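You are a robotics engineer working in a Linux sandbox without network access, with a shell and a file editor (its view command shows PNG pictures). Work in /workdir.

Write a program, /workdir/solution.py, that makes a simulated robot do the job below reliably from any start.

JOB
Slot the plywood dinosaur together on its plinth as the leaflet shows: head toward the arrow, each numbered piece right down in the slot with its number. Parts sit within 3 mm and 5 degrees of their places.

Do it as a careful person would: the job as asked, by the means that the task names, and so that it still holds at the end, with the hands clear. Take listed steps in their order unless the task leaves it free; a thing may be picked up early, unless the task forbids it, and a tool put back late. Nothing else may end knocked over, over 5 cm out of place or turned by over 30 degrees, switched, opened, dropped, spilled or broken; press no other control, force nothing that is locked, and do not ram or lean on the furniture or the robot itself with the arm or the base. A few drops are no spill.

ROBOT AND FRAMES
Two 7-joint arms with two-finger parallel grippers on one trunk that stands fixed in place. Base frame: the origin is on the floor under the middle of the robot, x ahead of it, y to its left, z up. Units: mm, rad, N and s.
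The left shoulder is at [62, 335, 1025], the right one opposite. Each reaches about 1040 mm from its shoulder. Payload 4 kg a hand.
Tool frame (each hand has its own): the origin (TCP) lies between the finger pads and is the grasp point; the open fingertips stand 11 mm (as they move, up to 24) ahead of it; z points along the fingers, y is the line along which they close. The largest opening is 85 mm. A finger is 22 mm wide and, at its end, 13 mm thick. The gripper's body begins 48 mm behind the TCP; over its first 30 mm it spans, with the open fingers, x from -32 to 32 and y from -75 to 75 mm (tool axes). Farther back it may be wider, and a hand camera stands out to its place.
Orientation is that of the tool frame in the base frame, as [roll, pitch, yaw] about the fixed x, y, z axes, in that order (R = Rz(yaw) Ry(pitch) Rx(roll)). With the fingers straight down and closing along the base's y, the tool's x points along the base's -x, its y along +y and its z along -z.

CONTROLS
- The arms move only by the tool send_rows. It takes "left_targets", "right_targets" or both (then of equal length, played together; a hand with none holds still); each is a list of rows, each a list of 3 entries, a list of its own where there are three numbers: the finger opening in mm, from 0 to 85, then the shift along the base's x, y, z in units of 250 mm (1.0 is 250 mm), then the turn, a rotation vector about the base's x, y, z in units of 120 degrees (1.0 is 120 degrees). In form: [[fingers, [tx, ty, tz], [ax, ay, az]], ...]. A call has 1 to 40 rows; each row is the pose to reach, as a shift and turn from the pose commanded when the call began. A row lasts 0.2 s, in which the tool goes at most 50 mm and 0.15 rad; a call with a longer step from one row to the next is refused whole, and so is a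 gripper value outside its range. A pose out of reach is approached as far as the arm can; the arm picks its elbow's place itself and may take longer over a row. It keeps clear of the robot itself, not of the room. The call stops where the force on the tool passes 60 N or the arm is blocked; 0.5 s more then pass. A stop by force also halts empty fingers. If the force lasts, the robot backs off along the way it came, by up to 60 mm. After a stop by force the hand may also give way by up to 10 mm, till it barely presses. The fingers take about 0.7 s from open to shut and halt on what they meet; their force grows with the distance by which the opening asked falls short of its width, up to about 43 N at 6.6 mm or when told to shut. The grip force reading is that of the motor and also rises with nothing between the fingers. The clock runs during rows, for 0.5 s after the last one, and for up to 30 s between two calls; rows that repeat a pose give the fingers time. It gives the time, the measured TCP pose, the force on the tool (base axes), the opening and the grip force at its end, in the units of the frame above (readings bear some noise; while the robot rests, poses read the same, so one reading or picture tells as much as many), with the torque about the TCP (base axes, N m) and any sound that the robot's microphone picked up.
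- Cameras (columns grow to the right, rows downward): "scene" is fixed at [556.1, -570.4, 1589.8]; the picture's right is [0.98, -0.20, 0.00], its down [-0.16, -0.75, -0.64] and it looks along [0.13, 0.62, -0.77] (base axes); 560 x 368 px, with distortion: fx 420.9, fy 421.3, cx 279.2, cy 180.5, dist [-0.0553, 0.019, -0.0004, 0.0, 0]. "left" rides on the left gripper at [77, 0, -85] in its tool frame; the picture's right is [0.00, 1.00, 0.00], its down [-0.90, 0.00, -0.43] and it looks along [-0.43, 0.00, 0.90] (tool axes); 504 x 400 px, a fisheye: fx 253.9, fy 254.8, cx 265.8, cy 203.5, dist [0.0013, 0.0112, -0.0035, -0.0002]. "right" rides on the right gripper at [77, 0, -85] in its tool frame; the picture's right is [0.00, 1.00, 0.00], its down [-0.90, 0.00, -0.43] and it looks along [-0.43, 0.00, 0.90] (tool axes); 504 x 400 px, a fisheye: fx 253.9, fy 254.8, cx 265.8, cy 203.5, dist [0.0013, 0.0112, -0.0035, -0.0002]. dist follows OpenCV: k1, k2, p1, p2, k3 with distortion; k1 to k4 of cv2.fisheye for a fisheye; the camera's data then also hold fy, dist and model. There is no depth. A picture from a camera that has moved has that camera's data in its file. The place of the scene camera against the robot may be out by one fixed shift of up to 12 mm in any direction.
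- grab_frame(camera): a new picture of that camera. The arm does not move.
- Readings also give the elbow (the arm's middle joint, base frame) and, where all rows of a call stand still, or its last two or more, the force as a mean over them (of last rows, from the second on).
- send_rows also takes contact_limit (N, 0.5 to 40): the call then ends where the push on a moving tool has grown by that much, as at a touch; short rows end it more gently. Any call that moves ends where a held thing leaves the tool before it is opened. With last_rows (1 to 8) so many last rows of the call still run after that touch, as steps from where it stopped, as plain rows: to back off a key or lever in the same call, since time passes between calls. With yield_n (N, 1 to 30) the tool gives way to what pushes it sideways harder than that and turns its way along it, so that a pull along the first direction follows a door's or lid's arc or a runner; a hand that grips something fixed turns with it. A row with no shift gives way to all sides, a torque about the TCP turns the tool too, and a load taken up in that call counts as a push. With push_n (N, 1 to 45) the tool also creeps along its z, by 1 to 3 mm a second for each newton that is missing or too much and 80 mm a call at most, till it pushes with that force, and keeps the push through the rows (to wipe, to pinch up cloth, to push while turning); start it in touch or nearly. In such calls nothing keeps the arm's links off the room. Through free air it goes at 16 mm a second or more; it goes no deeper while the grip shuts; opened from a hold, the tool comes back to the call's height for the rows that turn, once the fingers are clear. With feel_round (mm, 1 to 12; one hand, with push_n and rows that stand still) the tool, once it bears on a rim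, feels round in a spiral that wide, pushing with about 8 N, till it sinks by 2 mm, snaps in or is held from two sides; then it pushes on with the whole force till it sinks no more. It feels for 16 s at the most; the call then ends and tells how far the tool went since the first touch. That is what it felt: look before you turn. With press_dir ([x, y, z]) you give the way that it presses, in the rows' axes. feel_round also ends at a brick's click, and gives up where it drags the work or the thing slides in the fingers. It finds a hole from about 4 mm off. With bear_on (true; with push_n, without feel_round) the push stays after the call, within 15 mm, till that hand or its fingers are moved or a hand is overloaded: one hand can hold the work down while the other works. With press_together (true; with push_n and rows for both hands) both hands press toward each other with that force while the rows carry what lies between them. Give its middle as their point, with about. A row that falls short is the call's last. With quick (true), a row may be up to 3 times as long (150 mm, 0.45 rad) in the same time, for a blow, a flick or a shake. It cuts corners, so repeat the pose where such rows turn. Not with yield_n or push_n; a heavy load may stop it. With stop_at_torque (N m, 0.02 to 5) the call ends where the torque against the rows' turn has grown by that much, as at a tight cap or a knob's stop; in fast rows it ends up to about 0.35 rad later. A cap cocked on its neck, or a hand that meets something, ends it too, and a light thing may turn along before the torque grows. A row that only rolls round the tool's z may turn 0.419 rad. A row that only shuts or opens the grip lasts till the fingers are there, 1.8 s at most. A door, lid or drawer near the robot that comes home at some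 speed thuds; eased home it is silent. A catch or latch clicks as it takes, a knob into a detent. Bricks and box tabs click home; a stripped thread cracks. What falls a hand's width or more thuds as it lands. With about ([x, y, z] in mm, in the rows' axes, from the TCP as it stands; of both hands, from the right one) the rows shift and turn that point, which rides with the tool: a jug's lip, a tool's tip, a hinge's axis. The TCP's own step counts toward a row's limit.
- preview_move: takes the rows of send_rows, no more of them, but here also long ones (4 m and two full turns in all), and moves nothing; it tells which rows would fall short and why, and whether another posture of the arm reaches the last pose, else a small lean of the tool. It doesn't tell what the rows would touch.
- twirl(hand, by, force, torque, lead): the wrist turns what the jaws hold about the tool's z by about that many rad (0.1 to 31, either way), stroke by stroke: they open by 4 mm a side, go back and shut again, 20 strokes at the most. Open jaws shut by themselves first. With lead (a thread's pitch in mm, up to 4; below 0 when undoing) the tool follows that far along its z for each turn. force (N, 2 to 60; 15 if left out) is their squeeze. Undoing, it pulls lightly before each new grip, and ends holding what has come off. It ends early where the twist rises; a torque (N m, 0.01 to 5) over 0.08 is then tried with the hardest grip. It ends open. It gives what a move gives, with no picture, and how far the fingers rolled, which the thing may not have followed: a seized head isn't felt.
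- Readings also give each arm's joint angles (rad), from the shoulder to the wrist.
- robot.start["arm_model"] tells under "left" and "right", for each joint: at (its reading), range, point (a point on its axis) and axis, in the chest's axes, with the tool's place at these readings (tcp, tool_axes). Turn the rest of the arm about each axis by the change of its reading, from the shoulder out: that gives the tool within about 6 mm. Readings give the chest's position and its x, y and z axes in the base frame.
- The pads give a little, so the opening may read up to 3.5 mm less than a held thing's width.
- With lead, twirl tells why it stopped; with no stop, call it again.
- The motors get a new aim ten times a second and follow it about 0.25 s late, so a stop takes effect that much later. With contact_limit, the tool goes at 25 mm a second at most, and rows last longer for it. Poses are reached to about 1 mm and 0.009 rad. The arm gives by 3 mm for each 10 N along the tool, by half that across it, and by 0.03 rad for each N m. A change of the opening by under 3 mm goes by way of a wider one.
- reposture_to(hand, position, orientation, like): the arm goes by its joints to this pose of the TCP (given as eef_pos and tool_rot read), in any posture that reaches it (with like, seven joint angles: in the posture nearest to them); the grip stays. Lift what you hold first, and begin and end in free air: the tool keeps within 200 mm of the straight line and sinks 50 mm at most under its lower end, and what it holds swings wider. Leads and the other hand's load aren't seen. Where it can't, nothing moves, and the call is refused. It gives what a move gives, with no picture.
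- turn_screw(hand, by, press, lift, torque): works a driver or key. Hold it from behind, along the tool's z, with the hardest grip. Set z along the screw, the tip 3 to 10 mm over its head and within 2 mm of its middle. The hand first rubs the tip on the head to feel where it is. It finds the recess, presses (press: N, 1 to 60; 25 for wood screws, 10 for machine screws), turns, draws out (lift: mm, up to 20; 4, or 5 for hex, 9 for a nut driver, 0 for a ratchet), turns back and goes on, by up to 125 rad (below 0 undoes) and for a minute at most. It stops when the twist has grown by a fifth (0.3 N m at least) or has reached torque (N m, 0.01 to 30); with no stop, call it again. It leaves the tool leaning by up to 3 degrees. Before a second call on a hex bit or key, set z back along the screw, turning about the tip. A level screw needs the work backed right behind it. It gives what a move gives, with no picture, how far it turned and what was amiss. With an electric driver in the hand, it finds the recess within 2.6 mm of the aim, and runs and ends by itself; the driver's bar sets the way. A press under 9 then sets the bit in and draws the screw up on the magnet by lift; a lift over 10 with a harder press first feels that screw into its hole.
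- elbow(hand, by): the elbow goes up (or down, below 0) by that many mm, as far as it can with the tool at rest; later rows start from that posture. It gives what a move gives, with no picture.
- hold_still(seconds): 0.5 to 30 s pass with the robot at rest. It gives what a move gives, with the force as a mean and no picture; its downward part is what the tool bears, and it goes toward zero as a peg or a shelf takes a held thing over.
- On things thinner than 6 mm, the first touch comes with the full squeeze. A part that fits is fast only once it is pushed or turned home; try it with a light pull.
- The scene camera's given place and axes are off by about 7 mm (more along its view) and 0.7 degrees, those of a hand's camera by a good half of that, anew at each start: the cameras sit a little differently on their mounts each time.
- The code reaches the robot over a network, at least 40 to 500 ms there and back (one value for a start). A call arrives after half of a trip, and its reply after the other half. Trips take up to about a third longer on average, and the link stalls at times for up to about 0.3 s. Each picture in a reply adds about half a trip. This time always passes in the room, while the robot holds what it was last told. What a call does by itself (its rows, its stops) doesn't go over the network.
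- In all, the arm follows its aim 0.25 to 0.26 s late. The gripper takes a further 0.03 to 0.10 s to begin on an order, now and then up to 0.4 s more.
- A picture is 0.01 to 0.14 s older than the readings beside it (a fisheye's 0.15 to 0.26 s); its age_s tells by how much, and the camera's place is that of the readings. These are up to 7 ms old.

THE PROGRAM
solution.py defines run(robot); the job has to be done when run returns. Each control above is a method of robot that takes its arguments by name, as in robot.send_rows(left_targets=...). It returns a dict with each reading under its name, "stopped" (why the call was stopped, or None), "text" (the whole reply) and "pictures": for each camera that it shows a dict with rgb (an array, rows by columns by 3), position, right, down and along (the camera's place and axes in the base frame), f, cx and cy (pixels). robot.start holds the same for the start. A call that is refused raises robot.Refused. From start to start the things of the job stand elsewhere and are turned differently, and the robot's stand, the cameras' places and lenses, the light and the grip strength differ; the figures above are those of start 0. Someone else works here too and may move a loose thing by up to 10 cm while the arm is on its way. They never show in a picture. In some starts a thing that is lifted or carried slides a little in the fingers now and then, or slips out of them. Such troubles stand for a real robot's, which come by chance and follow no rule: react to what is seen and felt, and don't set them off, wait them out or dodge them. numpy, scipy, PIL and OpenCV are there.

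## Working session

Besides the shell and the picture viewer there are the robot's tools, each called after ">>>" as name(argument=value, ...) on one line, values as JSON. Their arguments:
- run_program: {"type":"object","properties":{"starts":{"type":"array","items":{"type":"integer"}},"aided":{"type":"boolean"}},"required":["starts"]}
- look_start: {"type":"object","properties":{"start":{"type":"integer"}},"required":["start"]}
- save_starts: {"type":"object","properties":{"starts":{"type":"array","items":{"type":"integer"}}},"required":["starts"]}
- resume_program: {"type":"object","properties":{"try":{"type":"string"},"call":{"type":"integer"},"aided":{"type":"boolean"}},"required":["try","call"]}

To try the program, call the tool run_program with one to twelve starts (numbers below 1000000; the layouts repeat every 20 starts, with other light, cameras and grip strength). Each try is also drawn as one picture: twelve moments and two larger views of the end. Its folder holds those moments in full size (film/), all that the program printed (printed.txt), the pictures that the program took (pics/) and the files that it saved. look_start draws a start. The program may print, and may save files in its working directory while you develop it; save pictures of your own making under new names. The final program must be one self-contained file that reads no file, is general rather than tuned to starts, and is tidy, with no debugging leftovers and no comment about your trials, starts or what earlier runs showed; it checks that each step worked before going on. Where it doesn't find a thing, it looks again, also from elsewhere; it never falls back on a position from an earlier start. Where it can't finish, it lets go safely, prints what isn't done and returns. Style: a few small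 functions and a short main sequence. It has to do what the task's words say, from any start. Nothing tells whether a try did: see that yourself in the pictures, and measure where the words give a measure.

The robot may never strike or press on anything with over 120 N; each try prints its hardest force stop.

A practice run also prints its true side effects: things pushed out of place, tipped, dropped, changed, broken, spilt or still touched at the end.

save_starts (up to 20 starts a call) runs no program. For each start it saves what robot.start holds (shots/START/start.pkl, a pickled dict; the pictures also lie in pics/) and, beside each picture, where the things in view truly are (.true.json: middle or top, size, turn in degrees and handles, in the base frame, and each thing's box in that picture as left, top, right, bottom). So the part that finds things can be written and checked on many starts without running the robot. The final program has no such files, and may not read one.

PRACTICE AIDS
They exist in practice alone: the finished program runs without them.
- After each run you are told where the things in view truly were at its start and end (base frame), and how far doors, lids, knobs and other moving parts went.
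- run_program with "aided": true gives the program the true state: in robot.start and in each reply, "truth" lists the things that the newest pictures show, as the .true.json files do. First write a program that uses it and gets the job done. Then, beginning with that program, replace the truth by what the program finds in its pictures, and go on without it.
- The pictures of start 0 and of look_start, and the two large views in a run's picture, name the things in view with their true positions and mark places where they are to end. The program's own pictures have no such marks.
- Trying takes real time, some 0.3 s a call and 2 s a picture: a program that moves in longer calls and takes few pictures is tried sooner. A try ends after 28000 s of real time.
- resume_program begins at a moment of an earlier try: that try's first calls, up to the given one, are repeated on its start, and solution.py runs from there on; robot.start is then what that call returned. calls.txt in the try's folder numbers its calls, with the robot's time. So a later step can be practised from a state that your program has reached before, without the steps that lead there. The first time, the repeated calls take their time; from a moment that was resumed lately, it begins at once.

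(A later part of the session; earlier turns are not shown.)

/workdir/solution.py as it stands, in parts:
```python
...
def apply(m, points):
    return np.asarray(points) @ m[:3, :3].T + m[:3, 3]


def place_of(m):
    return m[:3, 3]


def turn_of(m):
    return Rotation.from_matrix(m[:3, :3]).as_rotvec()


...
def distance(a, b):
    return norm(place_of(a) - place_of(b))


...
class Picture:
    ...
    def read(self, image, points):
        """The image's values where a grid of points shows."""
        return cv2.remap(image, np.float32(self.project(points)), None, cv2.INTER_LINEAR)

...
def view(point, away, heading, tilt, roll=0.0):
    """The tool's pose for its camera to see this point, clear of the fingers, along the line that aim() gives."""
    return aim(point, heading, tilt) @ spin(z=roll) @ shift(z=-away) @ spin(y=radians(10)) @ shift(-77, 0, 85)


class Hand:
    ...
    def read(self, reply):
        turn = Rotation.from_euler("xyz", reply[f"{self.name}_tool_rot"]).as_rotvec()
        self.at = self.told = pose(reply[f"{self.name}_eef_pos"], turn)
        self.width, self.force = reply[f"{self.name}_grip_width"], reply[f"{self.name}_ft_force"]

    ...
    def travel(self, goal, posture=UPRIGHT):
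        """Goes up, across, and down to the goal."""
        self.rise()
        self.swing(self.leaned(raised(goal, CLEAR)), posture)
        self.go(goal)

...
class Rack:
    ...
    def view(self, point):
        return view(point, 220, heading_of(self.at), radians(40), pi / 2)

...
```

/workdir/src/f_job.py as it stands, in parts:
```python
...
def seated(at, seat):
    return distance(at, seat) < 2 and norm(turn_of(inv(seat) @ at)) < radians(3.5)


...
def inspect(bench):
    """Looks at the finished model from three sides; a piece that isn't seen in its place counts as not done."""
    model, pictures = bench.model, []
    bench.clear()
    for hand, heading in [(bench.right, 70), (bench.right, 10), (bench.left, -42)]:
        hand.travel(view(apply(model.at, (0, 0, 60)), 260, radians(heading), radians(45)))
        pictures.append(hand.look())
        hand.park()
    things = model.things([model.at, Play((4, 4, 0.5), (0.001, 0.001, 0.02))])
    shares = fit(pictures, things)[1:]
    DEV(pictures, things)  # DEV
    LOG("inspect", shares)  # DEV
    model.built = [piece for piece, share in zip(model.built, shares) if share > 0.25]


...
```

```bash
cd /workdir && grep -h -E "inspect" runs/015_*/dev.txt; grep -n -A40 "horns (1)$" runs/015_start25/dev.txt | grep -v step | cut -c1-230 | head -40; grep '!' runs/015_start101/dev.txt | cut -c1-200 | sed -n '1,3p;$p'; grep -h "still there" runs/015_*/dev.txt | awk '{print $4}' | sort | head -5
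```

```text
543 inspect [0.56 0.49 0.26 0.62 0.71 0.6  0.55 0.51 0.47 0.47 0.66 0.58]
599 inspect [0.54 0.5  0.37 0.55 0.66 0.56 0.49 0.47 0.45 0.5  0.64 0.48]
236:544 horns (1)
237-548   stands 0.87 [698.9   95.75 746.42]
238-555   picked horns (1) 6.2 [ 1.17 -0.15  1.53] [ 0. 20.  0.]
239-561    guess 0.71 0.72
240-561   sight [0.34 0.42 0.2  0.43 0.39 0.34 0.37 0.41 0.26 0.26 0.24 0.72] 0.73 off [-0.74 -2.98 -0.17] [-0.15  0.12 -0.67] model [ 1.78  0.11 -0.14]
241-564    guess 0.47 0.23
242-564   sight [0.32 0.43 0.24 0.38 0.38 0.34 0.37 0.41 0.28 0.23 0.3  0.66] 0.61 off [ 0.05  2.26 -0.14] [-0.1   0.06 -0.55] model [-0.22 -0.17  0.04]
252-577    guess 0.39 0.59
253-577   sight [0.3  0.42 0.21 0.43 0.36 0.3  0.35 0.38 0.26 0.24 0.21 0.65] 0.76 off [ 2.47  0.52 -0.13] [-0.04 -0.06  1.87] model [-0.24  0.33 -0.08]
254-577   check [1.85 0.83 0.19] [ 0.11 -0.01  1.8 ]
255-579   picked horns (1) 6.2 [-0.69 -0.59  0.31] [ 0. 20.  0.]
256-580 TROUBLE the horns (1) didn't go right down
257-589 plinth 0.46 [ 627.99 -159.63  758.  ] -130.43
258:591 horns (1)
259-599    guess 0.73 0.74
260-599   sight [0.35 0.43 0.23 0.42 0.43 0.38 0.42 0.41 0.18 0.21 0.11 0.7 ] 0.74 off [-1.81  2.84  0.04] [ 0.06 -0.06 -1.74] model [ 0.42 -0.17 -0.12]
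261-602    guess 0.57 0.13
262-602   sight [0.34 0.41 0.26 0.35 0.37 0.31 0.36 0.48 0.27 0.23 0.12 0.63] 0.63 off [-0.7  -0.98  0.06] [ 0.04 -0.05 -0.48] model [ 0.57 -0.51 -1.01]
270-613    guess 0.48 0.58
271-613   sight [0.35 0.42 0.21 0.42 0.41 0.34 0.37 0.4  0.21 0.15 0.22 0.62] 0.74 off [ 0.06 -0.31  0.08] [-0.06  0.01  0.17] model [-0.14  0.49 -0.32]
272-613   check [-0.4  -0.13  0.07] [-0.12 -0.01 -0.05]
273-627    ! right hand out of reach, approached as far as the arm can: row 1 (row 1: joint 4 at its end (1 is at the shoulder); short by 16.0 mm and 0.0 rad)
274-628    ! right hand out of reach, approached as far as the arm can: row 1 (row 1: joint 4 at its end (1 is at the shoulder); short by 32.0 mm and 0.0 rad)
275-629    ! right hand out of reach, approached as far as the arm can: row 1 (row 1: joint 4 at its end (1 is at the shoulder); short by 31.0 mm and 0.0 rad)
276-630    ! right hand out of reach, approached as far as the arm can: row 1 (row 1: joint 4 at its end (1 is at the shoulder); short by 27.0 mm and 0.0 rad)
277-631    ! right hand out of reach, approached as far as the arm can: row 1 (row 1: joint 4 at its end (1 is at the shoulder); short by 29.0 mm and 0.0 rad)
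278-632    ! right hand out of reach, approached as far as the arm can: row 1 (row 1: joint 4 at its end (1 is at the shoulder); short by 28.0 mm and 0.0 rad)
279-633    ! right hand out of reach, approached as far as the arm can: row 1 (row 1: joint 4 at its end (1 is at the shoulder); short by 40.0 mm and 0.017 rad)
280-634    ! right hand out of reach, approached as far as the arm can: row 1 (row 1: joint 4 at its end (1 is at the shoulder); short by 37.0 mm and 0.017 rad)
281-634 TROUBLE the right hand didn't get to its place
282-640 plinth 0.49 [ 627.61 -159.52  758.  ] -130.36
283-650    ! right hand out of reach, approached as far as the arm can: row 1 (row 1: joint 4 at its end (1 is at the shoulder); short by 10.0 mm and 0.0 rad)
284-651    ! right hand out of reach, approached as far as the arm can: row 1 (row 1: joint 4 at its end (1 is at the shoulder); short by 31.0 mm and 0.0 rad)
285-652    ! right hand out of reach, approached as far as the arm can: row 1 (row 1: joint 4 at its end (1 is at the shoulder); short by 30.0 mm and 0.0 rad)
286-653    ! right hand out of reach, approached as far as the arm can: row 1 (row 1: joint 4 at its end (1 is at the shoulder); short by 28.0 mm and 0.0 rad)
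287-654    ! right hand out of reach, approached as far as the arm can: row 1 (row 1: joint 4 at its end (1 is at the shoulder); short by 40.0 mm and 0.0 rad)
288-655    ! right hand out of reach, approached as far as the arm can: row 1 (row 1: joint 4 at its end (1 is at the shoulder); short by 41.0 mm and 0.0 rad)
289-656    ! right hand out of reach, approached as far as the arm can: row 1 (row 1: joint 4 at its end (1 is at the shoulder); short by 39.0 mm and 0.017 rad)
290-657    ! right hand out of reach, approached as far as the arm can: row 1 (row 1: joint 4 at its end (1 is at the shoulder); short by 37.0 mm and 0.017 rad)
291-657 TROUBLE the right hand didn't get to its place
167    ! left hand out of reach, approached as far as the arm can: row 4 (row 4: joint 4 at its end (1 is at the shoulder); short by 22.0 mm and 0.035 rad)
168    ! left hand out of reach, approached as far as the arm can: row 1 (row 1: joint 4 at its end (1 is at the shoulder); short by 11.0 mm and 0.035 rad)
169    ! left hand out of reach, approached as far as the arm can: row 1 (row 1: joint 4 at its end (1 is at the shoulder); short by 8.0 mm and 0.035 rad)
630    ! right hand out of reach, approached as far as the arm can: row 1 (row 1: joint 4 at its end (1 is at the shoulder); short by 35.0 mm and 0.017 rad)
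0.52
0.55
0.55
0.56
0.57
```

```bash
cd /workdir && python - <<'E'
p='src/f_job.py'; s=open(p).read()
s=s.replace('''    return distance(at, seat) < 2 and norm(turn_of(inv(seat) @ at)) < radians(3.5)
''','''    off = inv(seat) @ at
    return place_of(off)[1] < 2 and norm(place_of(off)) < 3 and norm(turn_of(off)) < radians(4)
''')
s=s.replace('''    for hand, heading in [(bench.right, 70), (bench.right, 10), (bench.left, -42)]:
        hand.travel(view(apply(model.at, (0, 0, 60)), 260, radians(heading), radians(45)))''','''    for hand, heading in [(bench.right, 100), (bench.right, 30), (bench.left, -42)]:
        hand.travel(view(apply(model.at, (0, 0, 60)), 240, radians(heading), radians(35)))''')
s=s.replace("if share > 0.25]","if share > 0.2]")
open(p,'w').write(s)
E
cat src/*.py dev_log.py > solution.py; cat fits.py; python fits.py 1.0 015_start25:577 015_start12:599
```

```text
import sys,cv2,numpy as np
ims=[]
for a in sys.argv[2:]:
    r,k=a.rsplit(':',1); im=cv2.imread(f'runs/{r}/fit{int(k):02d}.jpg'); cv2.putText(im,a,(10,30),0,1,(255,0,255),2); ims.append(im)
sc=float(sys.argv[1])
cv2.imwrite('v/a.png',cv2.resize(np.vstack(ims),None,fx=sc,fy=sc,interpolation=cv2.INTER_AREA))Traceback (most recent call last):
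  File "/workdir/fits.py", line 6, in <module>
    cv2.imwrite('v/a.png',cv2.resize(np.vstack(ims),None,fx=sc,fy=sc,interpolation=cv2.INTER_AREA))
                                     ~~~~~~~~~^^^^^
    return _nx.concatenate(arrs, 0, dtype=dtype, casting=casting)
           ~~~~~~~~~~~~~~~^^^^^^^^^^^^^^^^^^^^^^^^^^^^^^^^^^^^^^^
ValueError: all the input array dimensions except for the concatenation axis must match exactly, but along dimension 1, the array at index 0 has size 2016 and the array at index 1 has size 3024
```

```bash
cd /workdir && python fits.py 0.9 015_start25:577 015_start25:613
```

```text
(no output)
```

View /workdir/v/a.png

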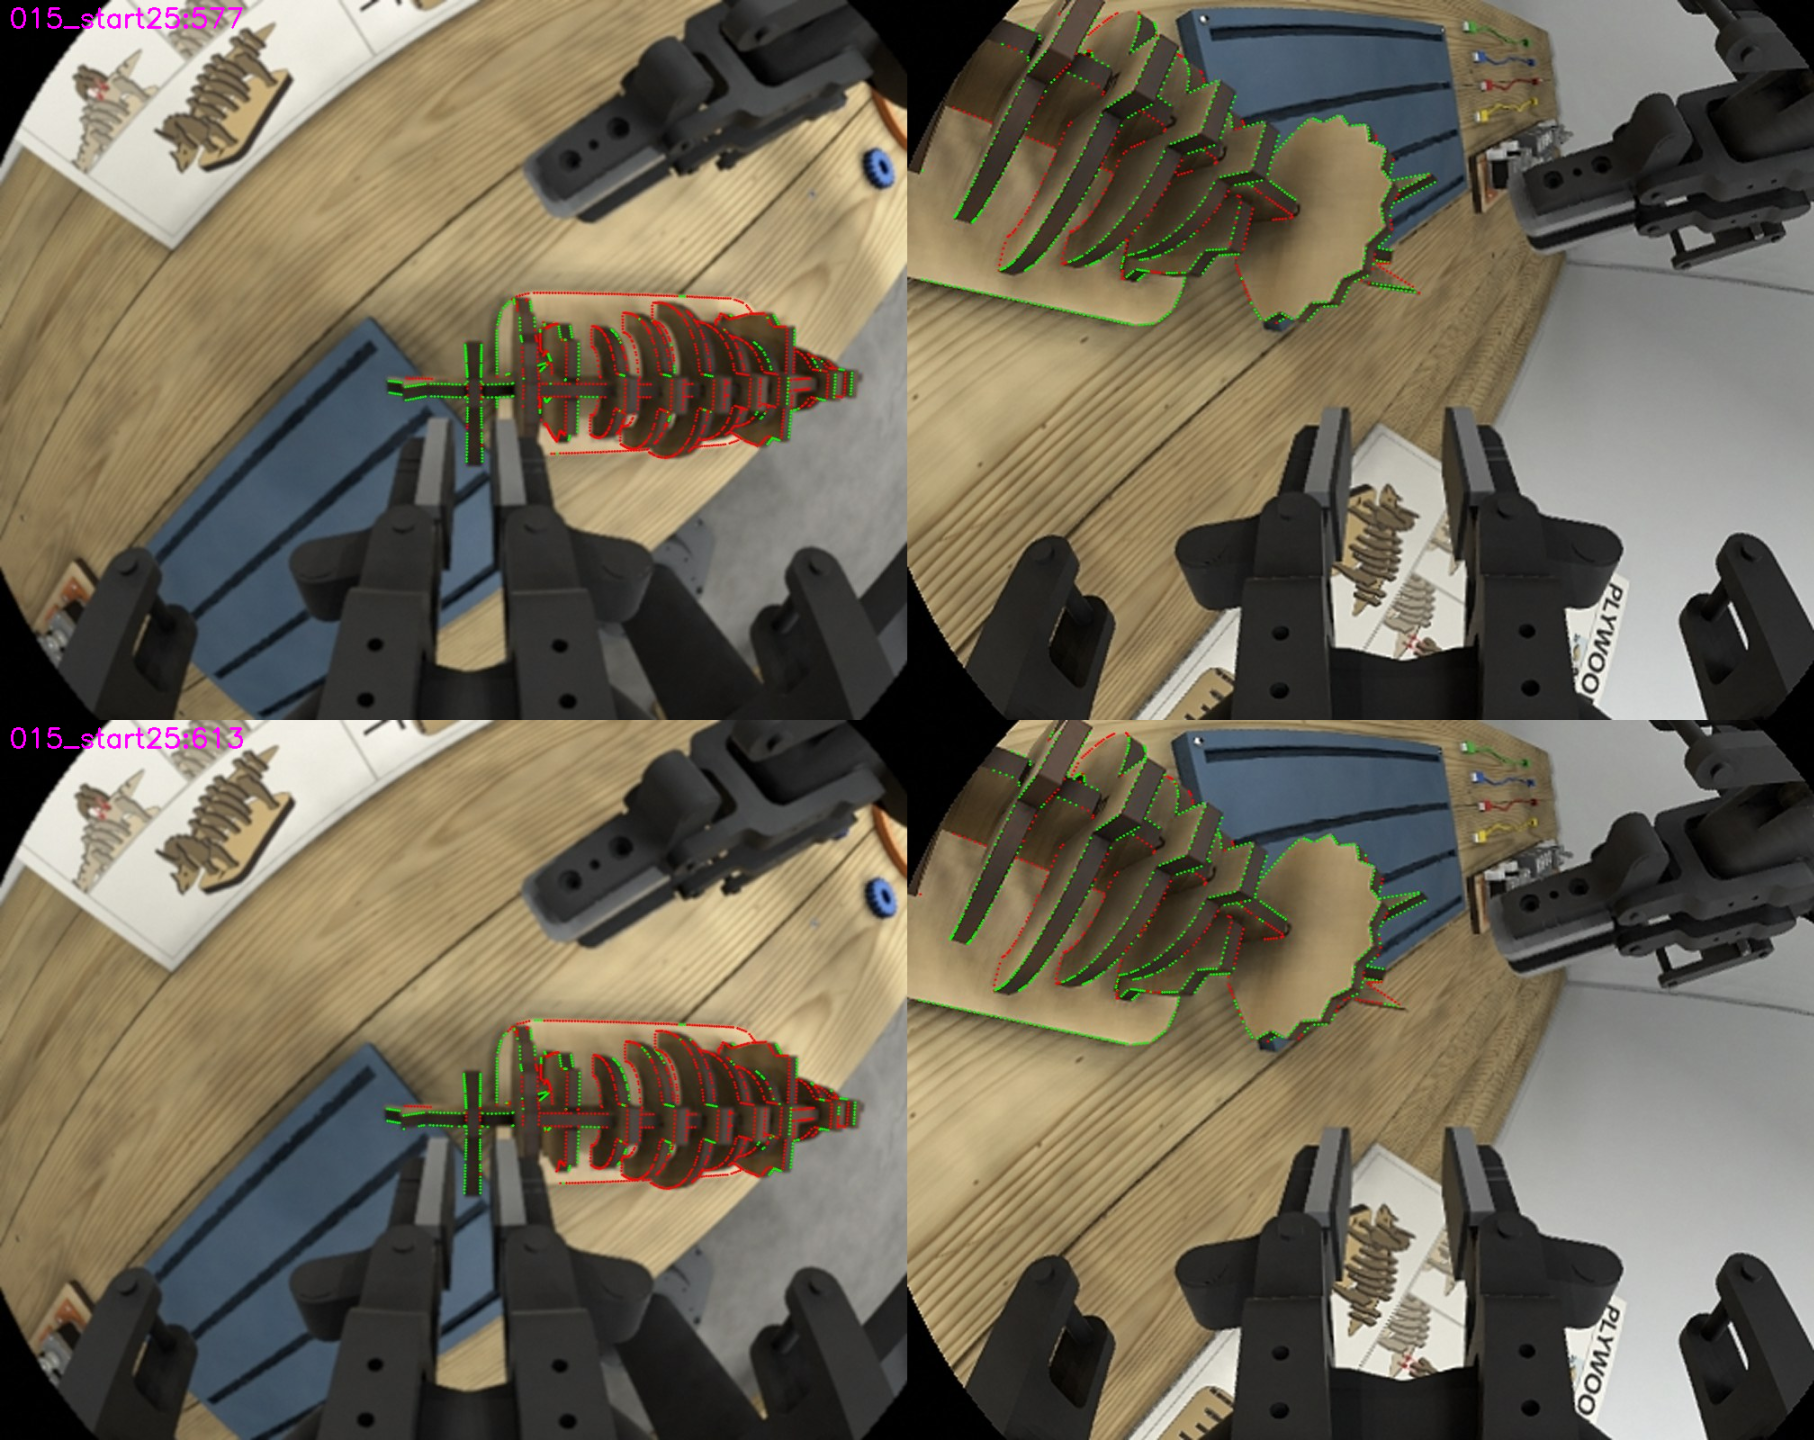

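>>> run_program(starts=[103,104,106,107,108,109,110,111,113,114,117,120])

```text
start 103: the program ran to its end; ended at 913 s after 531 calls; force stops 0; side effects: none; picture: runs/016_start103/film.png
truly, at the start (base frame, mm): model plinth middle [653.0, -310.0, 749.0], turned -23.0 degrees; fore leg piece middle [755.0, 129.0, 790.0], turned -90.0 degrees; hind leg piece middle [755.0, 17.0, 790.0], turned -90.0 degrees; dinosaur spine middle [643.0, 125.0, 772.0], turned -90.0 degrees; horn piece middle [699.0, 96.0, 779.0], turned -90.0 degrees; neck frill middle [755.0, 243.0, 780.0], turned -90.0 degrees; shoulder rib middle [587.0, 9.0, 776.0], turned -90.0 degrees; chest rib middle [699.0, 247.0, 781.0], turned -90.0 degrees; belly rib middle [699.0, 11.0, 785.0], turned -90.0 degrees; flank rib middle [587.0, 247.0, 778.0], turned -90.0 degrees; loin rib middle [587.0, 155.0, 773.0], turned -90.0 degrees; large tail bone middle [699.0, 157.0, 769.0], turned -90.0 degrees; small tail bone middle [587.0, 83.0, 767.0], turned -90.0 degrees; green plug middle [562.0, 416.0, 746.0], turned 180.0 degrees; blue plug middle [605.0, 438.0, 746.0], turned 180.0 degrees; yellow plug middle [691.0, 406.0, 746.0], turned 180.0 degrees
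truly, at the end (base frame, mm): model plinth middle [623.0, -158.0, 749.0], turned -130.0 degrees; fore leg piece middle [664.0, -110.0, 789.0], turned -40.0 degrees; hind leg piece middle [583.0, -206.0, 789.0], turned -40.0 degrees; dinosaur spine middle [623.0, -159.0, 824.0], turned -130.0 degrees; horn piece middle [693.0, -74.0, 846.0], turned -41.0 degrees; neck frill middle [679.0, -91.0, 842.0], turned -40.0 degrees; shoulder rib middle [650.0, -125.0, 830.0], turned -40.0 degrees; chest rib middle [637.0, -142.0, 828.0], turned -40.0 degrees; belly rib middle [623.0, -158.0, 826.0], turned -40.0 degrees; flank rib middle [610.0, -174.0, 831.0], turned -40.0 degrees; loin rib middle [597.0, -190.0, 833.0], turned -40.0 degrees; large tail bone middle [568.0, -225.0, 826.0], turned -40.0 degrees; small tail bone middle [554.0, -241.0, 821.0], turned -40.0 degrees; green plug middle [562.0, 416.0, 746.0], turned 180.0 degrees; blue plug middle [605.0, 438.0, 746.0], turned 180.0 degrees; planet gear middle [596.0, -480.0, 747.0], turned -90.0 degrees
The dinosaur is complete.

start 104: the program ran to its end; ended at 653 s after 316 calls; force stops 0; side effects: none; picture: runs/016_start104/film.png
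truly, at the start (base frame, mm): model plinth middle [733.0, -311.0, 749.0], turned -168.0 degrees; fore leg piece middle [755.0, 79.0, 790.0], turned -90.0 degrees; hind leg piece middle [755.0, -33.0, 790.0], turned -90.0 degrees; dinosaur spine middle [643.0, 75.0, 772.0], turned -90.0 degrees; horn piece middle [699.0, 46.0, 779.0], turned -90.0 degrees; neck frill middle [755.0, 193.0, 780.0], turned -90.0 degrees; shoulder rib middle [587.0, -41.0, 776.0], turned -90.0 degrees; chest rib middle [699.0, 197.0, 781.0], turned -90.0 degrees; belly rib middle [699.0, -39.0, 785.0], turned -90.0 degrees; flank rib middle [587.0, 197.0, 778.0], turned -90.0 degrees; loin rib middle [587.0, 105.0, 773.0], turned -90.0 degrees; large tail bone middle [699.0, 107.0, 769.0], turned -90.0 degrees; small tail bone middle [587.0, 33.0, 767.0], turned -90.0 degrees; planet gear middle [596.0, -530.0, 747.0], turned -90.0 degrees; planet gear middle [681.0, -535.0, 747.0], turned -83.0 degrees; ring gear middle [611.0, -650.0, 747.0], turned -90.0 degrees
truly, at the end (base frame, mm): model plinth middle [628.0, -212.0, 749.0], turned -135.0 degrees; fore leg piece middle [673.0, -167.0, 789.0], turned -45.0 degrees; hind leg piece middle [755.0, -33.0, 790.0], turned -90.0 degrees; dinosaur spine middle [643.0, 75.0, 772.0], turned -90.0 degrees; horn piece middle [699.0, 46.0, 779.0], turned -90.0 degrees; neck frill middle [755.0, 193.0, 780.0], turned -90.0 degrees; shoulder rib middle [587.0, -41.0, 776.0], turned -90.0 degrees; chest rib middle [699.0, 197.0, 781.0], turned -90.0 degrees; belly rib middle [699.0, -39.0, 785.0], turned -90.0 degrees; flank rib middle [587.0, 197.0, 778.0], turned -90.0 degrees; loin rib middle [587.0, 105.0, 773.0], turned -90.0 degrees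; large tail bone middle [699.0, 107.0, 769.0], turned -90.0 degrees; small tail bone middle [587.0, 33.0, 767.0], turned -90.0 degrees; planet gear middle [596.0, -530.0, 747.0], turned -90.0 degrees; planet gear middle [681.0, -535.0, 747.0], turned -83.0 degrees; ring gear middle [611.0, -650.0, 747.0], turned -90.0 degrees
Trouble: the left hand didn't get to its place.
Trouble: the left hand didn't get to its place.
Trouble: the left hand didn't get to its place.
Trouble: the left hand didn't get to its place.
Trouble: the left hand didn't get to its place.
Trouble: the left hand didn't get to its place.
Giving up: the same step went wrong six times.
Not in place: hind legs, spine, shoulder rib (3), chest rib (4), belly rib (5), flank rib (6), loin rib (7), large tail bone (8), small tail bone (9), frill (2), horns (1).

start 106: the program ran to its end; ended at 1032 s after 525 calls; force stops 0; side effects: none; picture: runs/016_start106/film.png
truly, at the start (base frame, mm): model plinth middle [645.0, -292.0, 749.0], turned -27.0 degrees; fore leg piece middle [755.0, 129.0, 790.0], turned -90.0 degrees; hind leg piece middle [755.0, 17.0, 790.0], turned -90.0 degrees; dinosaur spine middle [643.0, 125.0, 772.0], turned -90.0 degrees; horn piece middle [699.0, 96.0, 779.0], turned -90.0 degrees; neck frill middle [755.0, 243.0, 780.0], turned -90.0 degrees; shoulder rib middle [587.0, 9.0, 776.0], turned -90.0 degrees; chest rib middle [699.0, 247.0, 781.0], turned -90.0 degrees; belly rib middle [699.0, 11.0, 785.0], turned -90.0 degrees; flank rib middle [587.0, 247.0, 778.0], turned -90.0 degrees; loin rib middle [587.0, 155.0, 773.0], turned -90.0 degrees; large tail bone middle [699.0, 157.0, 769.0], turned -90.0 degrees; small tail bone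 middle [587.0, 83.0, 767.0], turned -90.0 degrees; green plug middle [562.0, 416.0, 746.0], turned 180.0 degrees; blue plug middle [605.0, 438.0, 746.0], turned 180.0 degrees; yellow plug middle [691.0, 406.0, 746.0], turned 180.0 degrees
truly, at the end (base frame, mm): model plinth middle [630.0, -162.0, 749.0], turned -131.0 degrees; fore leg piece middle [671.0, -114.0, 789.0], turned -41.0 degrees; hind leg piece middle [589.0, -210.0, 789.0], turned -41.0 degrees; dinosaur spine middle [629.0, -163.0, 824.0], turned -131.0 degrees; horn piece middle [701.0, -79.0, 846.0], turned -41.0 degrees; neck frill middle [687.0, -96.0, 842.0], turned -40.0 degrees; shoulder rib middle [657.0, -130.0, 830.0], turned -41.0 degrees; chest rib middle [643.0, -146.0, 828.0], turned -41.0 degrees; belly rib middle [630.0, -162.0, 826.0], turned -41.0 degrees; flank rib middle [616.0, -178.0, 831.0], turned -41.0 degrees; loin rib middle [603.0, -194.0, 833.0], turned -41.0 degrees; large tail bone middle [574.0, -228.0, 826.0], turned -41.0 degrees; small tail bone middle [559.0, -245.0, 821.0], turned -41.0 degrees; planet gear middle [596.0, -480.0, 747.0], turned -90.0 degrees; planet gear middle [681.0, -485.0, 747.0], turned -83.0 degrees; ring gear middle [611.0, -600.0, 747.0], turned -90.0 degrees
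The dinosaur is complete.

start 107: the program ran to its end; ended at 891 s after 523 calls; force stops 0; side effects: none; picture: runs/016_start107/film.png
truly, at the start (base frame, mm): model plinth middle [649.0, -161.0, 749.0], turned -90.0 degrees; fore leg piece middle [755.0, 179.0, 790.0], turned -90.0 degrees; hind leg piece middle [755.0, 67.0, 790.0], turned -90.0 degrees; dinosaur spine middle [643.0, 175.0, 772.0], turned -90.0 degrees; horn piece middle [699.0, 146.0, 779.0], turned -90.0 degrees; neck frill middle [755.0, 293.0, 780.0], turned -90.0 degrees; shoulder rib middle [587.0, 59.0, 776.0], turned -90.0 degrees; chest rib middle [699.0, 297.0, 781.0], turned -90.0 degrees; belly rib middle [699.0, 61.0, 785.0], turned -90.0 degrees; flank rib middle [587.0, 297.0, 778.0], turned -90.0 degrees; loin rib middle [587.0, 205.0, 773.0], turned -90.0 degrees; large tail bone middle [699.0, 207.0, 769.0], turned -90.0 degrees; small tail bone middle [587.0, 133.0, 767.0], turned -90.0 degrees; green plug middle [562.0, 466.0, 746.0], turned 180.0 degrees; blue plug middle [605.0, 488.0, 746.0], turned 180.0 degrees; yellow plug middle [691.0, 456.0, 746.0], turned 180.0 degrees
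truly, at the end (base frame, mm): model plinth middle [626.0, -107.0, 749.0], turned -131.0 degrees; fore leg piece middle [667.0, -60.0, 789.0], turned -41.0 degrees; hind leg piece middle [584.0, -155.0, 789.0], turned -41.0 degrees; dinosaur spine middle [625.0, -108.0, 824.0], turned -131.0 degrees; horn piece middle [697.0, -25.0, 846.0], turned -41.0 degrees; neck frill middle [683.0, -42.0, 842.0], turned -41.0 degrees; shoulder rib middle [653.0, -76.0, 830.0], turned -41.0 degrees; chest rib middle [640.0, -91.0, 828.0], turned -41.0 degrees; belly rib middle [626.0, -107.0, 826.0], turned -41.0 degrees; flank rib middle [612.0, -123.0, 831.0], turned -42.0 degrees; loin rib middle [598.0, -139.0, 833.0], turned -41.0 degrees; large tail bone middle [569.0, -173.0, 826.0], turned -41.0 degrees; small tail bone middle [554.0, -189.0, 821.0], turned -41.0 degrees; planet gear middle [596.0, -430.0, 747.0], turned -90.0 degrees; planet gear middle [681.0, -435.0, 747.0], turned -83.0 degrees; ring gear middle [611.0, -550.0, 747.0], turned -90.0 degrees
The dinosaur is complete.

start 108: the program ran to its end; ended at 1223 s after 572 calls; force stops 0; side effects: none; picture: runs/016_start108/film.png
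truly, at the start (base frame, mm): model plinth middle [689.0, -59.0, 749.0], turned 65.0 degrees; fore leg piece middle [755.0, 229.0, 790.0], turned -90.0 degrees; hind leg piece middle [755.0, 117.0, 790.0], turned -90.0 degrees; dinosaur spine middle [643.0, 225.0, 772.0], turned -90.0 degrees; horn piece middle [699.0, 196.0, 779.0], turned -90.0 degrees; neck frill middle [755.0, 343.0, 780.0], turned -90.0 degrees; shoulder rib middle [587.0, 109.0, 776.0], turned -90.0 degrees; chest rib middle [699.0, 347.0, 781.0], turned -90.0 degrees; belly rib middle [699.0, 111.0, 785.0], turned -90.0 degrees; flank rib middle [587.0, 347.0, 778.0], turned -90.0 degrees; loin rib middle [587.0, 255.0, 773.0], turned -90.0 degrees; large tail bone middle [699.0, 257.0, 769.0], turned -90.0 degrees; small tail bone middle [587.0, 183.0, 767.0], turned -90.0 degrees; green plug middle [562.0, 516.0, 746.0], turned 180.0 degrees; blue plug middle [605.0, 538.0, 746.0], turned 180.0 degrees; yellow plug middle [691.0, 506.0, 746.0], turned 180.0 degrees
truly, at the end (base frame, mm): model plinth middle [629.0, -62.0, 749.0], turned -135.0 degrees; fore leg piece middle [673.0, -17.0, 789.0], turned -45.0 degrees; hind leg piece middle [585.0, -107.0, 789.0], turned -45.0 degrees; dinosaur spine middle [629.0, -63.0, 824.0], turned -134.0 degrees; horn piece middle [705.0, 16.0, 846.0], turned -44.0 degrees; neck frill middle [690.0, 0.0, 842.0], turned -44.0 degrees; shoulder rib middle [659.0, -32.0, 830.0], turned -44.0 degrees; chest rib middle [644.0, -47.0, 828.0], turned -44.0 degrees; belly rib middle [629.0, -62.0, 826.0], turned -45.0 degrees; flank rib middle [614.0, -77.0, 831.0], turned -45.0 degrees; loin rib middle [600.0, -92.0, 833.0], turned -44.0 degrees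; large tail bone middle [568.0, -124.0, 826.0], turned -44.0 degrees; small tail bone middle [553.0, -140.0, 821.0], turned -44.0 degrees; planet gear middle [596.0, -380.0, 747.0], turned -90.0 degrees; green plug middle [562.0, 516.0, 746.0], turned 180.0 degrees; ring gear middle [611.0, -500.0, 747.0], turned -90.0 degrees
The dinosaur is complete.

start 109: the program ran to its end; ended at 1107 s after 564 calls; force stops 0; side effects: none; picture: runs/016_start109/film.png
truly, at the start (base frame, mm): model plinth middle [618.0, -131.0, 749.0], turned 105.0 degrees; fore leg piece middle [755.0, 229.0, 790.0], turned -90.0 degrees; hind leg piece middle [755.0, 117.0, 790.0], turned -90.0 degrees; dinosaur spine middle [643.0, 225.0, 772.0], turned -90.0 degrees; horn piece middle [699.0, 196.0, 779.0], turned -90.0 degrees; neck frill middle [755.0, 343.0, 780.0], turned -90.0 degrees; shoulder rib middle [587.0, 109.0, 776.0], turned -90.0 degrees; chest rib middle [699.0, 347.0, 781.0], turned -90.0 degrees; belly rib middle [699.0, 111.0, 785.0], turned -90.0 degrees; flank rib middle [587.0, 347.0, 778.0], turned -90.0 degrees; loin rib middle [587.0, 255.0, 773.0], turned -90.0 degrees; large tail bone middle [699.0, 257.0, 769.0], turned -90.0 degrees; small tail bone middle [587.0, 183.0, 767.0], turned -90.0 degrees; green plug middle [562.0, 516.0, 746.0], turned 180.0 degrees; blue plug middle [605.0, 538.0, 746.0], turned 180.0 degrees; planet gear middle [596.0, -380.0, 747.0], turned -90.0 degrees
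truly, at the end (base frame, mm): model plinth middle [622.0, -58.0, 749.0], turned -133.0 degrees; fore leg piece middle [664.0, -11.0, 789.0], turned -43.0 degrees; hind leg piece middle [579.0, -104.0, 789.0], turned -43.0 degrees; dinosaur spine middle [621.0, -58.0, 824.0], turned -132.0 degrees; horn piece middle [695.0, 23.0, 846.0], turned -42.0 degrees; neck frill middle [681.0, 7.0, 842.0], turned -42.0 degrees; shoulder rib middle [650.0, -27.0, 830.0], turned -43.0 degrees; chest rib middle [636.0, -42.0, 828.0], turned -43.0 degrees; belly rib middle [622.0, -58.0, 826.0], turned -43.0 degrees; flank rib middle [608.0, -73.0, 831.0], turned -43.0 degrees; loin rib middle [593.0, -89.0, 833.0], turned -43.0 degrees; large tail bone middle [563.0, -122.0, 826.0], turned -42.0 degrees; small tail bone middle [548.0, -138.0, 821.0], turned -42.0 degrees; planet gear middle [596.0, -380.0, 747.0], turned -90.0 degrees; green plug middle [562.0, 516.0, 746.0], turned 180.0 degrees; ring gear middle [611.0, -500.0, 747.0], turned -90.0 degrees
The dinosaur is complete.

start 110: the program ran to its end; ended at 911 s after 550 calls; force stops 0; side effects: none; picture: runs/016_start110/film.png
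truly, at the start (base frame, mm): model plinth middle [680.0, -228.0, 749.0], turned -33.0 degrees; fore leg piece middle [755.0, 129.0, 790.0], turned -90.0 degrees; hind leg piece middle [755.0, 17.0, 790.0], turned -90.0 degrees; dinosaur spine middle [643.0, 125.0, 772.0], turned -90.0 degrees; horn piece middle [699.0, 96.0, 779.0], turned -90.0 degrees; neck frill middle [755.0, 243.0, 780.0], turned -90.0 degrees; shoulder rib middle [587.0, 9.0, 776.0], turned -90.0 degrees; chest rib middle [699.0, 247.0, 781.0], turned -90.0 degrees; belly rib middle [699.0, 11.0, 785.0], turned -90.0 degrees; flank rib middle [587.0, 247.0, 778.0], turned -90.0 degrees; loin rib middle [587.0, 155.0, 773.0], turned -90.0 degrees; large tail bone middle [699.0, 157.0, 769.0], turned -90.0 degrees; small tail bone middle [587.0, 83.0, 767.0], turned -90.0 degrees; green plug middle [562.0, 416.0, 746.0], turned 180.0 degrees; blue plug middle [605.0, 438.0, 746.0], turned 180.0 degrees; yellow plug middle [691.0, 406.0, 746.0], turned 180.0 degrees
truly, at the end (base frame, mm): model plinth middle [619.0, -164.0, 749.0], turned -127.0 degrees; fore leg piece middle [657.0, -114.0, 789.0], turned -37.0 degrees; hind leg piece middle [580.0, -213.0, 789.0], turned -37.0 degrees; dinosaur spine middle [618.0, -164.0, 824.0], turned -128.0 degrees; horn piece middle [686.0, -77.0, 846.0], turned -38.0 degrees; neck frill middle [672.0, -95.0, 842.0], turned -38.0 degrees; shoulder rib middle [644.0, -130.0, 830.0], turned -38.0 degrees; chest rib middle [632.0, -147.0, 828.0], turned -39.0 degrees; belly rib middle [619.0, -163.0, 826.0], turned -38.0 degrees; flank rib middle [606.0, -180.0, 831.0], turned -38.0 degrees; loin rib middle [593.0, -197.0, 833.0], turned -38.0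 degrees; large tail bone middle [565.0, -232.0, 826.0], turned -38.0 degrees; small tail bone middle [552.0, -250.0, 821.0], turned -38.0 degrees; green plug middle [562.0, 416.0, 746.0], turned 180.0 degrees; blue plug middle [605.0, 438.0, 746.0], turned 180.0 degrees; planet gear middle [596.0, -480.0, 747.0], turned -90.0 degrees
The dinosaur is complete.

start 111: the program ran to its end; ended at 838 s after 476 calls; force stops 0; side effects: none; picture: runs/016_start111/film.png
truly, at the start (base frame, mm): model plinth middle [674.0, -292.0, 749.0], turned -145.0 degrees; fore leg piece middle [755.0, 129.0, 790.0], turned -90.0 degrees; hind leg piece middle [755.0, 17.0, 790.0], turned -90.0 degrees; dinosaur spine middle [643.0, 125.0, 772.0], turned -90.0 degrees; horn piece middle [699.0, 96.0, 779.0], turned -90.0 degrees; neck frill middle [755.0, 243.0, 780.0], turned -90.0 degrees; shoulder rib middle [587.0, 9.0, 776.0], turned -90.0 degrees; chest rib middle [699.0, 247.0, 781.0], turned -90.0 degrees; belly rib middle [699.0, 11.0, 785.0], turned -90.0 degrees; flank rib middle [587.0, 247.0, 778.0], turned -90.0 degrees; loin rib middle [587.0, 155.0, 773.0], turned -90.0 degrees; large tail bone middle [699.0, 157.0, 769.0], turned -90.0 degrees; small tail bone middle [587.0, 83.0, 767.0], turned -90.0 degrees; green plug middle [562.0, 416.0, 746.0], turned 180.0 degrees; planet gear middle [596.0, -480.0, 747.0], turned -90.0 degrees; blue plug middle [605.0, 438.0, 746.0], turned 180.0 degrees
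truly, at the end (base frame, mm): model plinth middle [624.0, -158.0, 749.0], turned -134.0 degrees; fore leg piece middle [668.0, -113.0, 789.0], turned -44.0 degrees; hind leg piece middle [580.0, -203.0, 789.0], turned -44.0 degrees; dinosaur spine middle [623.0, -159.0, 824.0], turned -134.0 degrees; horn piece middle [700.0, -80.0, 846.0], turned -44.0 degrees; neck frill middle [685.0, -96.0, 842.0], turned -43.0 degrees; shoulder rib middle [653.0, -128.0, 830.0], turned -44.0 degrees; chest rib middle [639.0, -143.0, 828.0], turned -44.0 degrees; belly rib middle [624.0, -158.0, 826.0], turned -44.0 degrees; flank rib middle [609.0, -173.0, 831.0], turned -44.0 degrees; loin rib middle [595.0, -188.0, 833.0], turned -44.0 degrees; large tail bone middle [563.0, -221.0, 826.0], turned -44.0 degrees; small tail bone middle [548.0, -236.0, 821.0], turned -44.0 degrees; planet gear middle [596.0, -480.0, 747.0], turned -90.0 degrees; yellow plug middle [691.0, 406.0, 746.0], turned 180.0 degrees; planet gear middle [681.0, -485.0, 747.0], turned -83.0 degrees
The dinosaur is complete.

start 113: the program ran to its end; ended at 973 s after 573 calls; force stops 0; side effects: none; picture: runs/016_start113/film.png
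truly, at the start (base frame, mm): model plinth middle [627.0, -223.0, 749.0], turned 73.0 degrees; fore leg piece middle [755.0, 129.0, 790.0], turned -90.0 degrees; hind leg piece middle [755.0, 17.0, 790.0], turned -90.0 degrees; dinosaur spine middle [643.0, 125.0, 772.0], turned -90.0 degrees; horn piece middle [699.0, 96.0, 779.0], turned -90.0 degrees; neck frill middle [755.0, 243.0, 780.0], turned -90.0 degrees; shoulder rib middle [587.0, 9.0, 776.0], turned -90.0 degrees; chest rib middle [699.0, 247.0, 781.0], turned -90.0 degrees; belly rib middle [699.0, 11.0, 785.0], turned -90.0 degrees; flank rib middle [587.0, 247.0, 778.0], turned -90.0 degrees; loin rib middle [587.0, 155.0, 773.0], turned -90.0 degrees; large tail bone middle [699.0, 157.0, 769.0], turned -90.0 degrees; small tail bone middle [587.0, 83.0, 767.0], turned -90.0 degrees; planet gear middle [596.0, -480.0, 747.0], turned -90.0 degrees; planet gear middle [681.0, -485.0, 747.0], turned -83.0 degrees; green plug middle [562.0, 416.0, 746.0], turned 180.0 degrees
truly, at the end (base frame, mm): model plinth middle [625.0, -166.0, 749.0], turned -135.0 degrees; fore leg piece middle [669.0, -121.0, 789.0], turned -45.0 degrees; hind leg piece middle [580.0, -210.0, 789.0], turned -45.0 degrees; dinosaur spine middle [624.0, -166.0, 824.0], turned -135.0 degrees; horn piece middle [702.0, -89.0, 846.0], turned -45.0 degrees; neck frill middle [686.0, -104.0, 842.0], turned -45.0 degrees; shoulder rib middle [654.0, -136.0, 830.0], turned -45.0 degrees; chest rib middle [639.0, -151.0, 828.0], turned -46.0 degrees; belly rib middle [625.0, -166.0, 826.0], turned -45.0 degrees; flank rib middle [610.0, -180.0, 831.0], turned -46.0 degrees; loin rib middle [595.0, -195.0, 833.0], turned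 -46.0 degrees; large tail bone middle [563.0, -227.0, 826.0], turned -45.0 degrees; small tail bone middle [547.0, -243.0, 821.0], turned -45.0 degrees; planet gear middle [596.0, -480.0, 747.0], turned -90.0 degrees; yellow plug middle [691.0, 406.0, 746.0], turned 180.0 degrees; planet gear middle [681.0, -485.0, 747.0], turned -83.0 degrees
The dinosaur is complete.

start 114: the program ran to its end; ended at 1071 s after 565 calls; force stops 0; side effects: none; picture: runs/016_start114/film.png
truly, at the start (base frame, mm): model plinth middle [668.0, -217.0, 749.0], turned 125.0 degrees; fore leg piece middle [755.0, 179.0, 790.0], turned -90.0 degrees; hind leg piece middle [755.0, 67.0, 790.0], turned -90.0 degrees; dinosaur spine middle [643.0, 175.0, 772.0], turned -90.0 degrees; horn piece middle [699.0, 146.0, 779.0], turned -90.0 degrees; neck frill middle [755.0, 293.0, 780.0], turned -90.0 degrees; shoulder rib middle [587.0, 59.0, 776.0], turned -90.0 degrees; chest rib middle [699.0, 297.0, 781.0], turned -90.0 degrees; belly rib middle [699.0, 61.0, 785.0], turned -90.0 degrees; flank rib middle [587.0, 297.0, 778.0], turned -90.0 degrees; loin rib middle [587.0, 205.0, 773.0], turned -90.0 degrees; large tail bone middle [699.0, 207.0, 769.0], turned -90.0 degrees; small tail bone middle [587.0, 133.0, 767.0], turned -90.0 degrees; planet gear middle [596.0, -430.0, 747.0], turned -90.0 degrees; green plug middle [562.0, 466.0, 746.0], turned 180.0 degrees; planet gear middle [681.0, -435.0, 747.0], turned -83.0 degrees
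truly, at the end (base frame, mm): model plinth middle [630.0, -113.0, 749.0], turned -134.0 degrees; fore leg piece middle [674.0, -68.0, 789.0], turned -44.0 degrees; hind leg piece middle [587.0, -159.0, 789.0], turned -44.0 degrees; dinosaur spine middle [630.0, -114.0, 824.0], turned -134.0 degrees; horn piece middle [706.0, -34.0, 846.0], turned -44.0 degrees; neck frill middle [691.0, -50.0, 842.0], turned -43.0 degrees; shoulder rib middle [660.0, -83.0, 830.0], turned -45.0 degrees; chest rib middle [645.0, -98.0, 828.0], turned -44.0 degrees; belly rib middle [631.0, -113.0, 826.0], turned -44.0 degrees; flank rib middle [616.0, -128.0, 831.0], turned -44.0 degrees; loin rib middle [602.0, -144.0, 833.0], turned -44.0 degrees; large tail bone middle [571.0, -176.0, 826.0], turned -44.0 degrees; small tail bone middle [556.0, -192.0, 821.0], turned -44.0 degrees; green plug middle [562.0, 466.0, 746.0], turned 180.0 degrees; planet gear middle [596.0, -430.0, 747.0], turned -90.0 degrees; blue plug middle [605.0, 488.0, 746.0], turned 180.0 degrees
The dinosaur is complete.

start 117: the program ran to its end; ended at 957 s after 558 calls; force stops 0; side effects: none; picture: runs/016_start117/film.png
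truly, at the start (base frame, mm): model plinth middle [704.0, -268.0, 749.0], turned 12.0 degrees; fore leg piece middle [755.0, 129.0, 790.0], turned -90.0 degrees; hind leg piece middle [755.0, 17.0, 790.0], turned -90.0 degrees; dinosaur spine middle [643.0, 125.0, 772.0], turned -90.0 degrees; horn piece middle [699.0, 96.0, 779.0], turned -90.0 degrees; neck frill middle [755.0, 243.0, 780.0], turned -90.0 degrees; shoulder rib middle [587.0, 9.0, 776.0], turned -90.0 degrees; chest rib middle [699.0, 247.0, 781.0], turned -90.0 degrees; belly rib middle [699.0, 11.0, 785.0], turned -90.0 degrees; flank rib middle [587.0, 247.0, 778.0], turned -90.0 degrees; loin rib middle [587.0, 155.0, 773.0], turned -90.0 degrees; large tail bone middle [699.0, 157.0, 769.0], turned -90.0 degrees; small tail bone middle [587.0, 83.0, 767.0], turned -90.0 degrees; green plug middle [562.0, 416.0, 746.0], turned 180.0 degrees; blue plug middle [605.0, 438.0, 746.0], turned 180.0 degrees; yellow plug middle [691.0, 406.0, 746.0], turned 180.0 degrees
truly, at the end (base frame, mm): model plinth middle [624.0, -163.0, 749.0], turned -131.0 degrees; fore leg piece middle [665.0, -115.0, 789.0], turned -41.0 degrees; hind leg piece middle [583.0, -211.0, 789.0], turned -41.0 degrees; dinosaur spine middle [623.0, -164.0, 824.0], turned -131.0 degrees; horn piece middle [695.0, -81.0, 846.0], turned -41.0 degrees; neck frill middle [681.0, -97.0, 842.0], turned -41.0 degrees; shoulder rib middle [651.0, -131.0, 830.0], turned -41.0 degrees; chest rib middle [638.0, -147.0, 828.0], turned -41.0 degrees; belly rib middle [624.0, -163.0, 826.0], turned -41.0 degrees; flank rib middle [610.0, -179.0, 831.0], turned -41.0 degrees; loin rib middle [596.0, -195.0, 833.0], turned -42.0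 degrees; large tail bone middle [567.0, -229.0, 826.0], turned -41.0 degrees; small tail bone middle [552.0, -245.0, 821.0], turned -41.0 degrees; green plug middle [562.0, 416.0, 746.0], turned 180.0 degrees; blue plug middle [605.0, 438.0, 746.0], turned 180.0 degrees; planet gear middle [596.0, -480.0, 747.0], turned -90.0 degrees
The dinosaur is complete.

start 120: the program ran to its end; ended at 949 s after 516 calls; force stops 0; side effects: none; picture: runs/016_start120/film.png
truly, at the start (base frame, mm): model plinth middle [697.0, -93.0, 749.0], turned 154.0 degrees; fore leg piece middle [755.0, 179.0, 790.0], turned -90.0 degrees; hind leg piece middle [755.0, 67.0, 790.0], turned -90.0 degrees; dinosaur spine middle [643.0, 175.0, 772.0], turned -90.0 degrees; horn piece middle [699.0, 146.0, 779.0], turned -90.0 degrees; neck frill middle [755.0, 293.0, 780.0], turned -90.0 degrees; shoulder rib middle [587.0, 59.0, 776.0], turned -90.0 degrees; chest rib middle [699.0, 297.0, 781.0], turned -90.0 degrees; belly rib middle [699.0, 61.0, 785.0], turned -90.0 degrees; flank rib middle [587.0, 297.0, 778.0], turned -90.0 degrees; loin rib middle [587.0, 205.0, 773.0], turned -90.0 degrees; large tail bone middle [699.0, 207.0, 769.0], turned -90.0 degrees; small tail bone middle [587.0, 133.0, 767.0], turned -90.0 degrees; green plug middle [562.0, 466.0, 746.0], turned 180.0 degrees; blue plug middle [605.0, 488.0, 746.0], turned 180.0 degrees; yellow plug middle [691.0, 456.0, 746.0], turned 180.0 degrees
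truly, at the end (base frame, mm): model plinth middle [619.0, -104.0, 749.0], turned -136.0 degrees; fore leg piece middle [664.0, -60.0, 789.0], turned -46.0 degrees; hind leg piece middle [573.0, -147.0, 789.0], turned -46.0 degrees; dinosaur spine middle [618.0, -104.0, 824.0], turned -136.0 degrees; horn piece middle [697.0, -28.0, 846.0], turned -46.0 degrees; neck frill middle [682.0, -43.0, 842.0], turned -46.0 degrees; shoulder rib middle [649.0, -74.0, 830.0], turned -46.0 degrees; chest rib middle [634.0, -89.0, 828.0], turned -46.0 degrees; belly rib middle [619.0, -103.0, 826.0], turned -46.0 degrees; flank rib middle [604.0, -118.0, 831.0], turned -47.0 degrees; loin rib middle [588.0, -133.0, 833.0], turned -46.0 degrees; large tail bone middle [556.0, -164.0, 826.0], turned -46.0 degrees; small tail bone middle [540.0, -179.0, 821.0], turned -46.0 degrees; green plug middle [562.0, 466.0, 746.0], turned 180.0 degrees; planet gear middle [596.0, -430.0, 747.0], turned -90.0 degrees; blue plug middle [605.0, 488.0, 746.0], turned 180.0 degrees
The dinosaur is complete.
```

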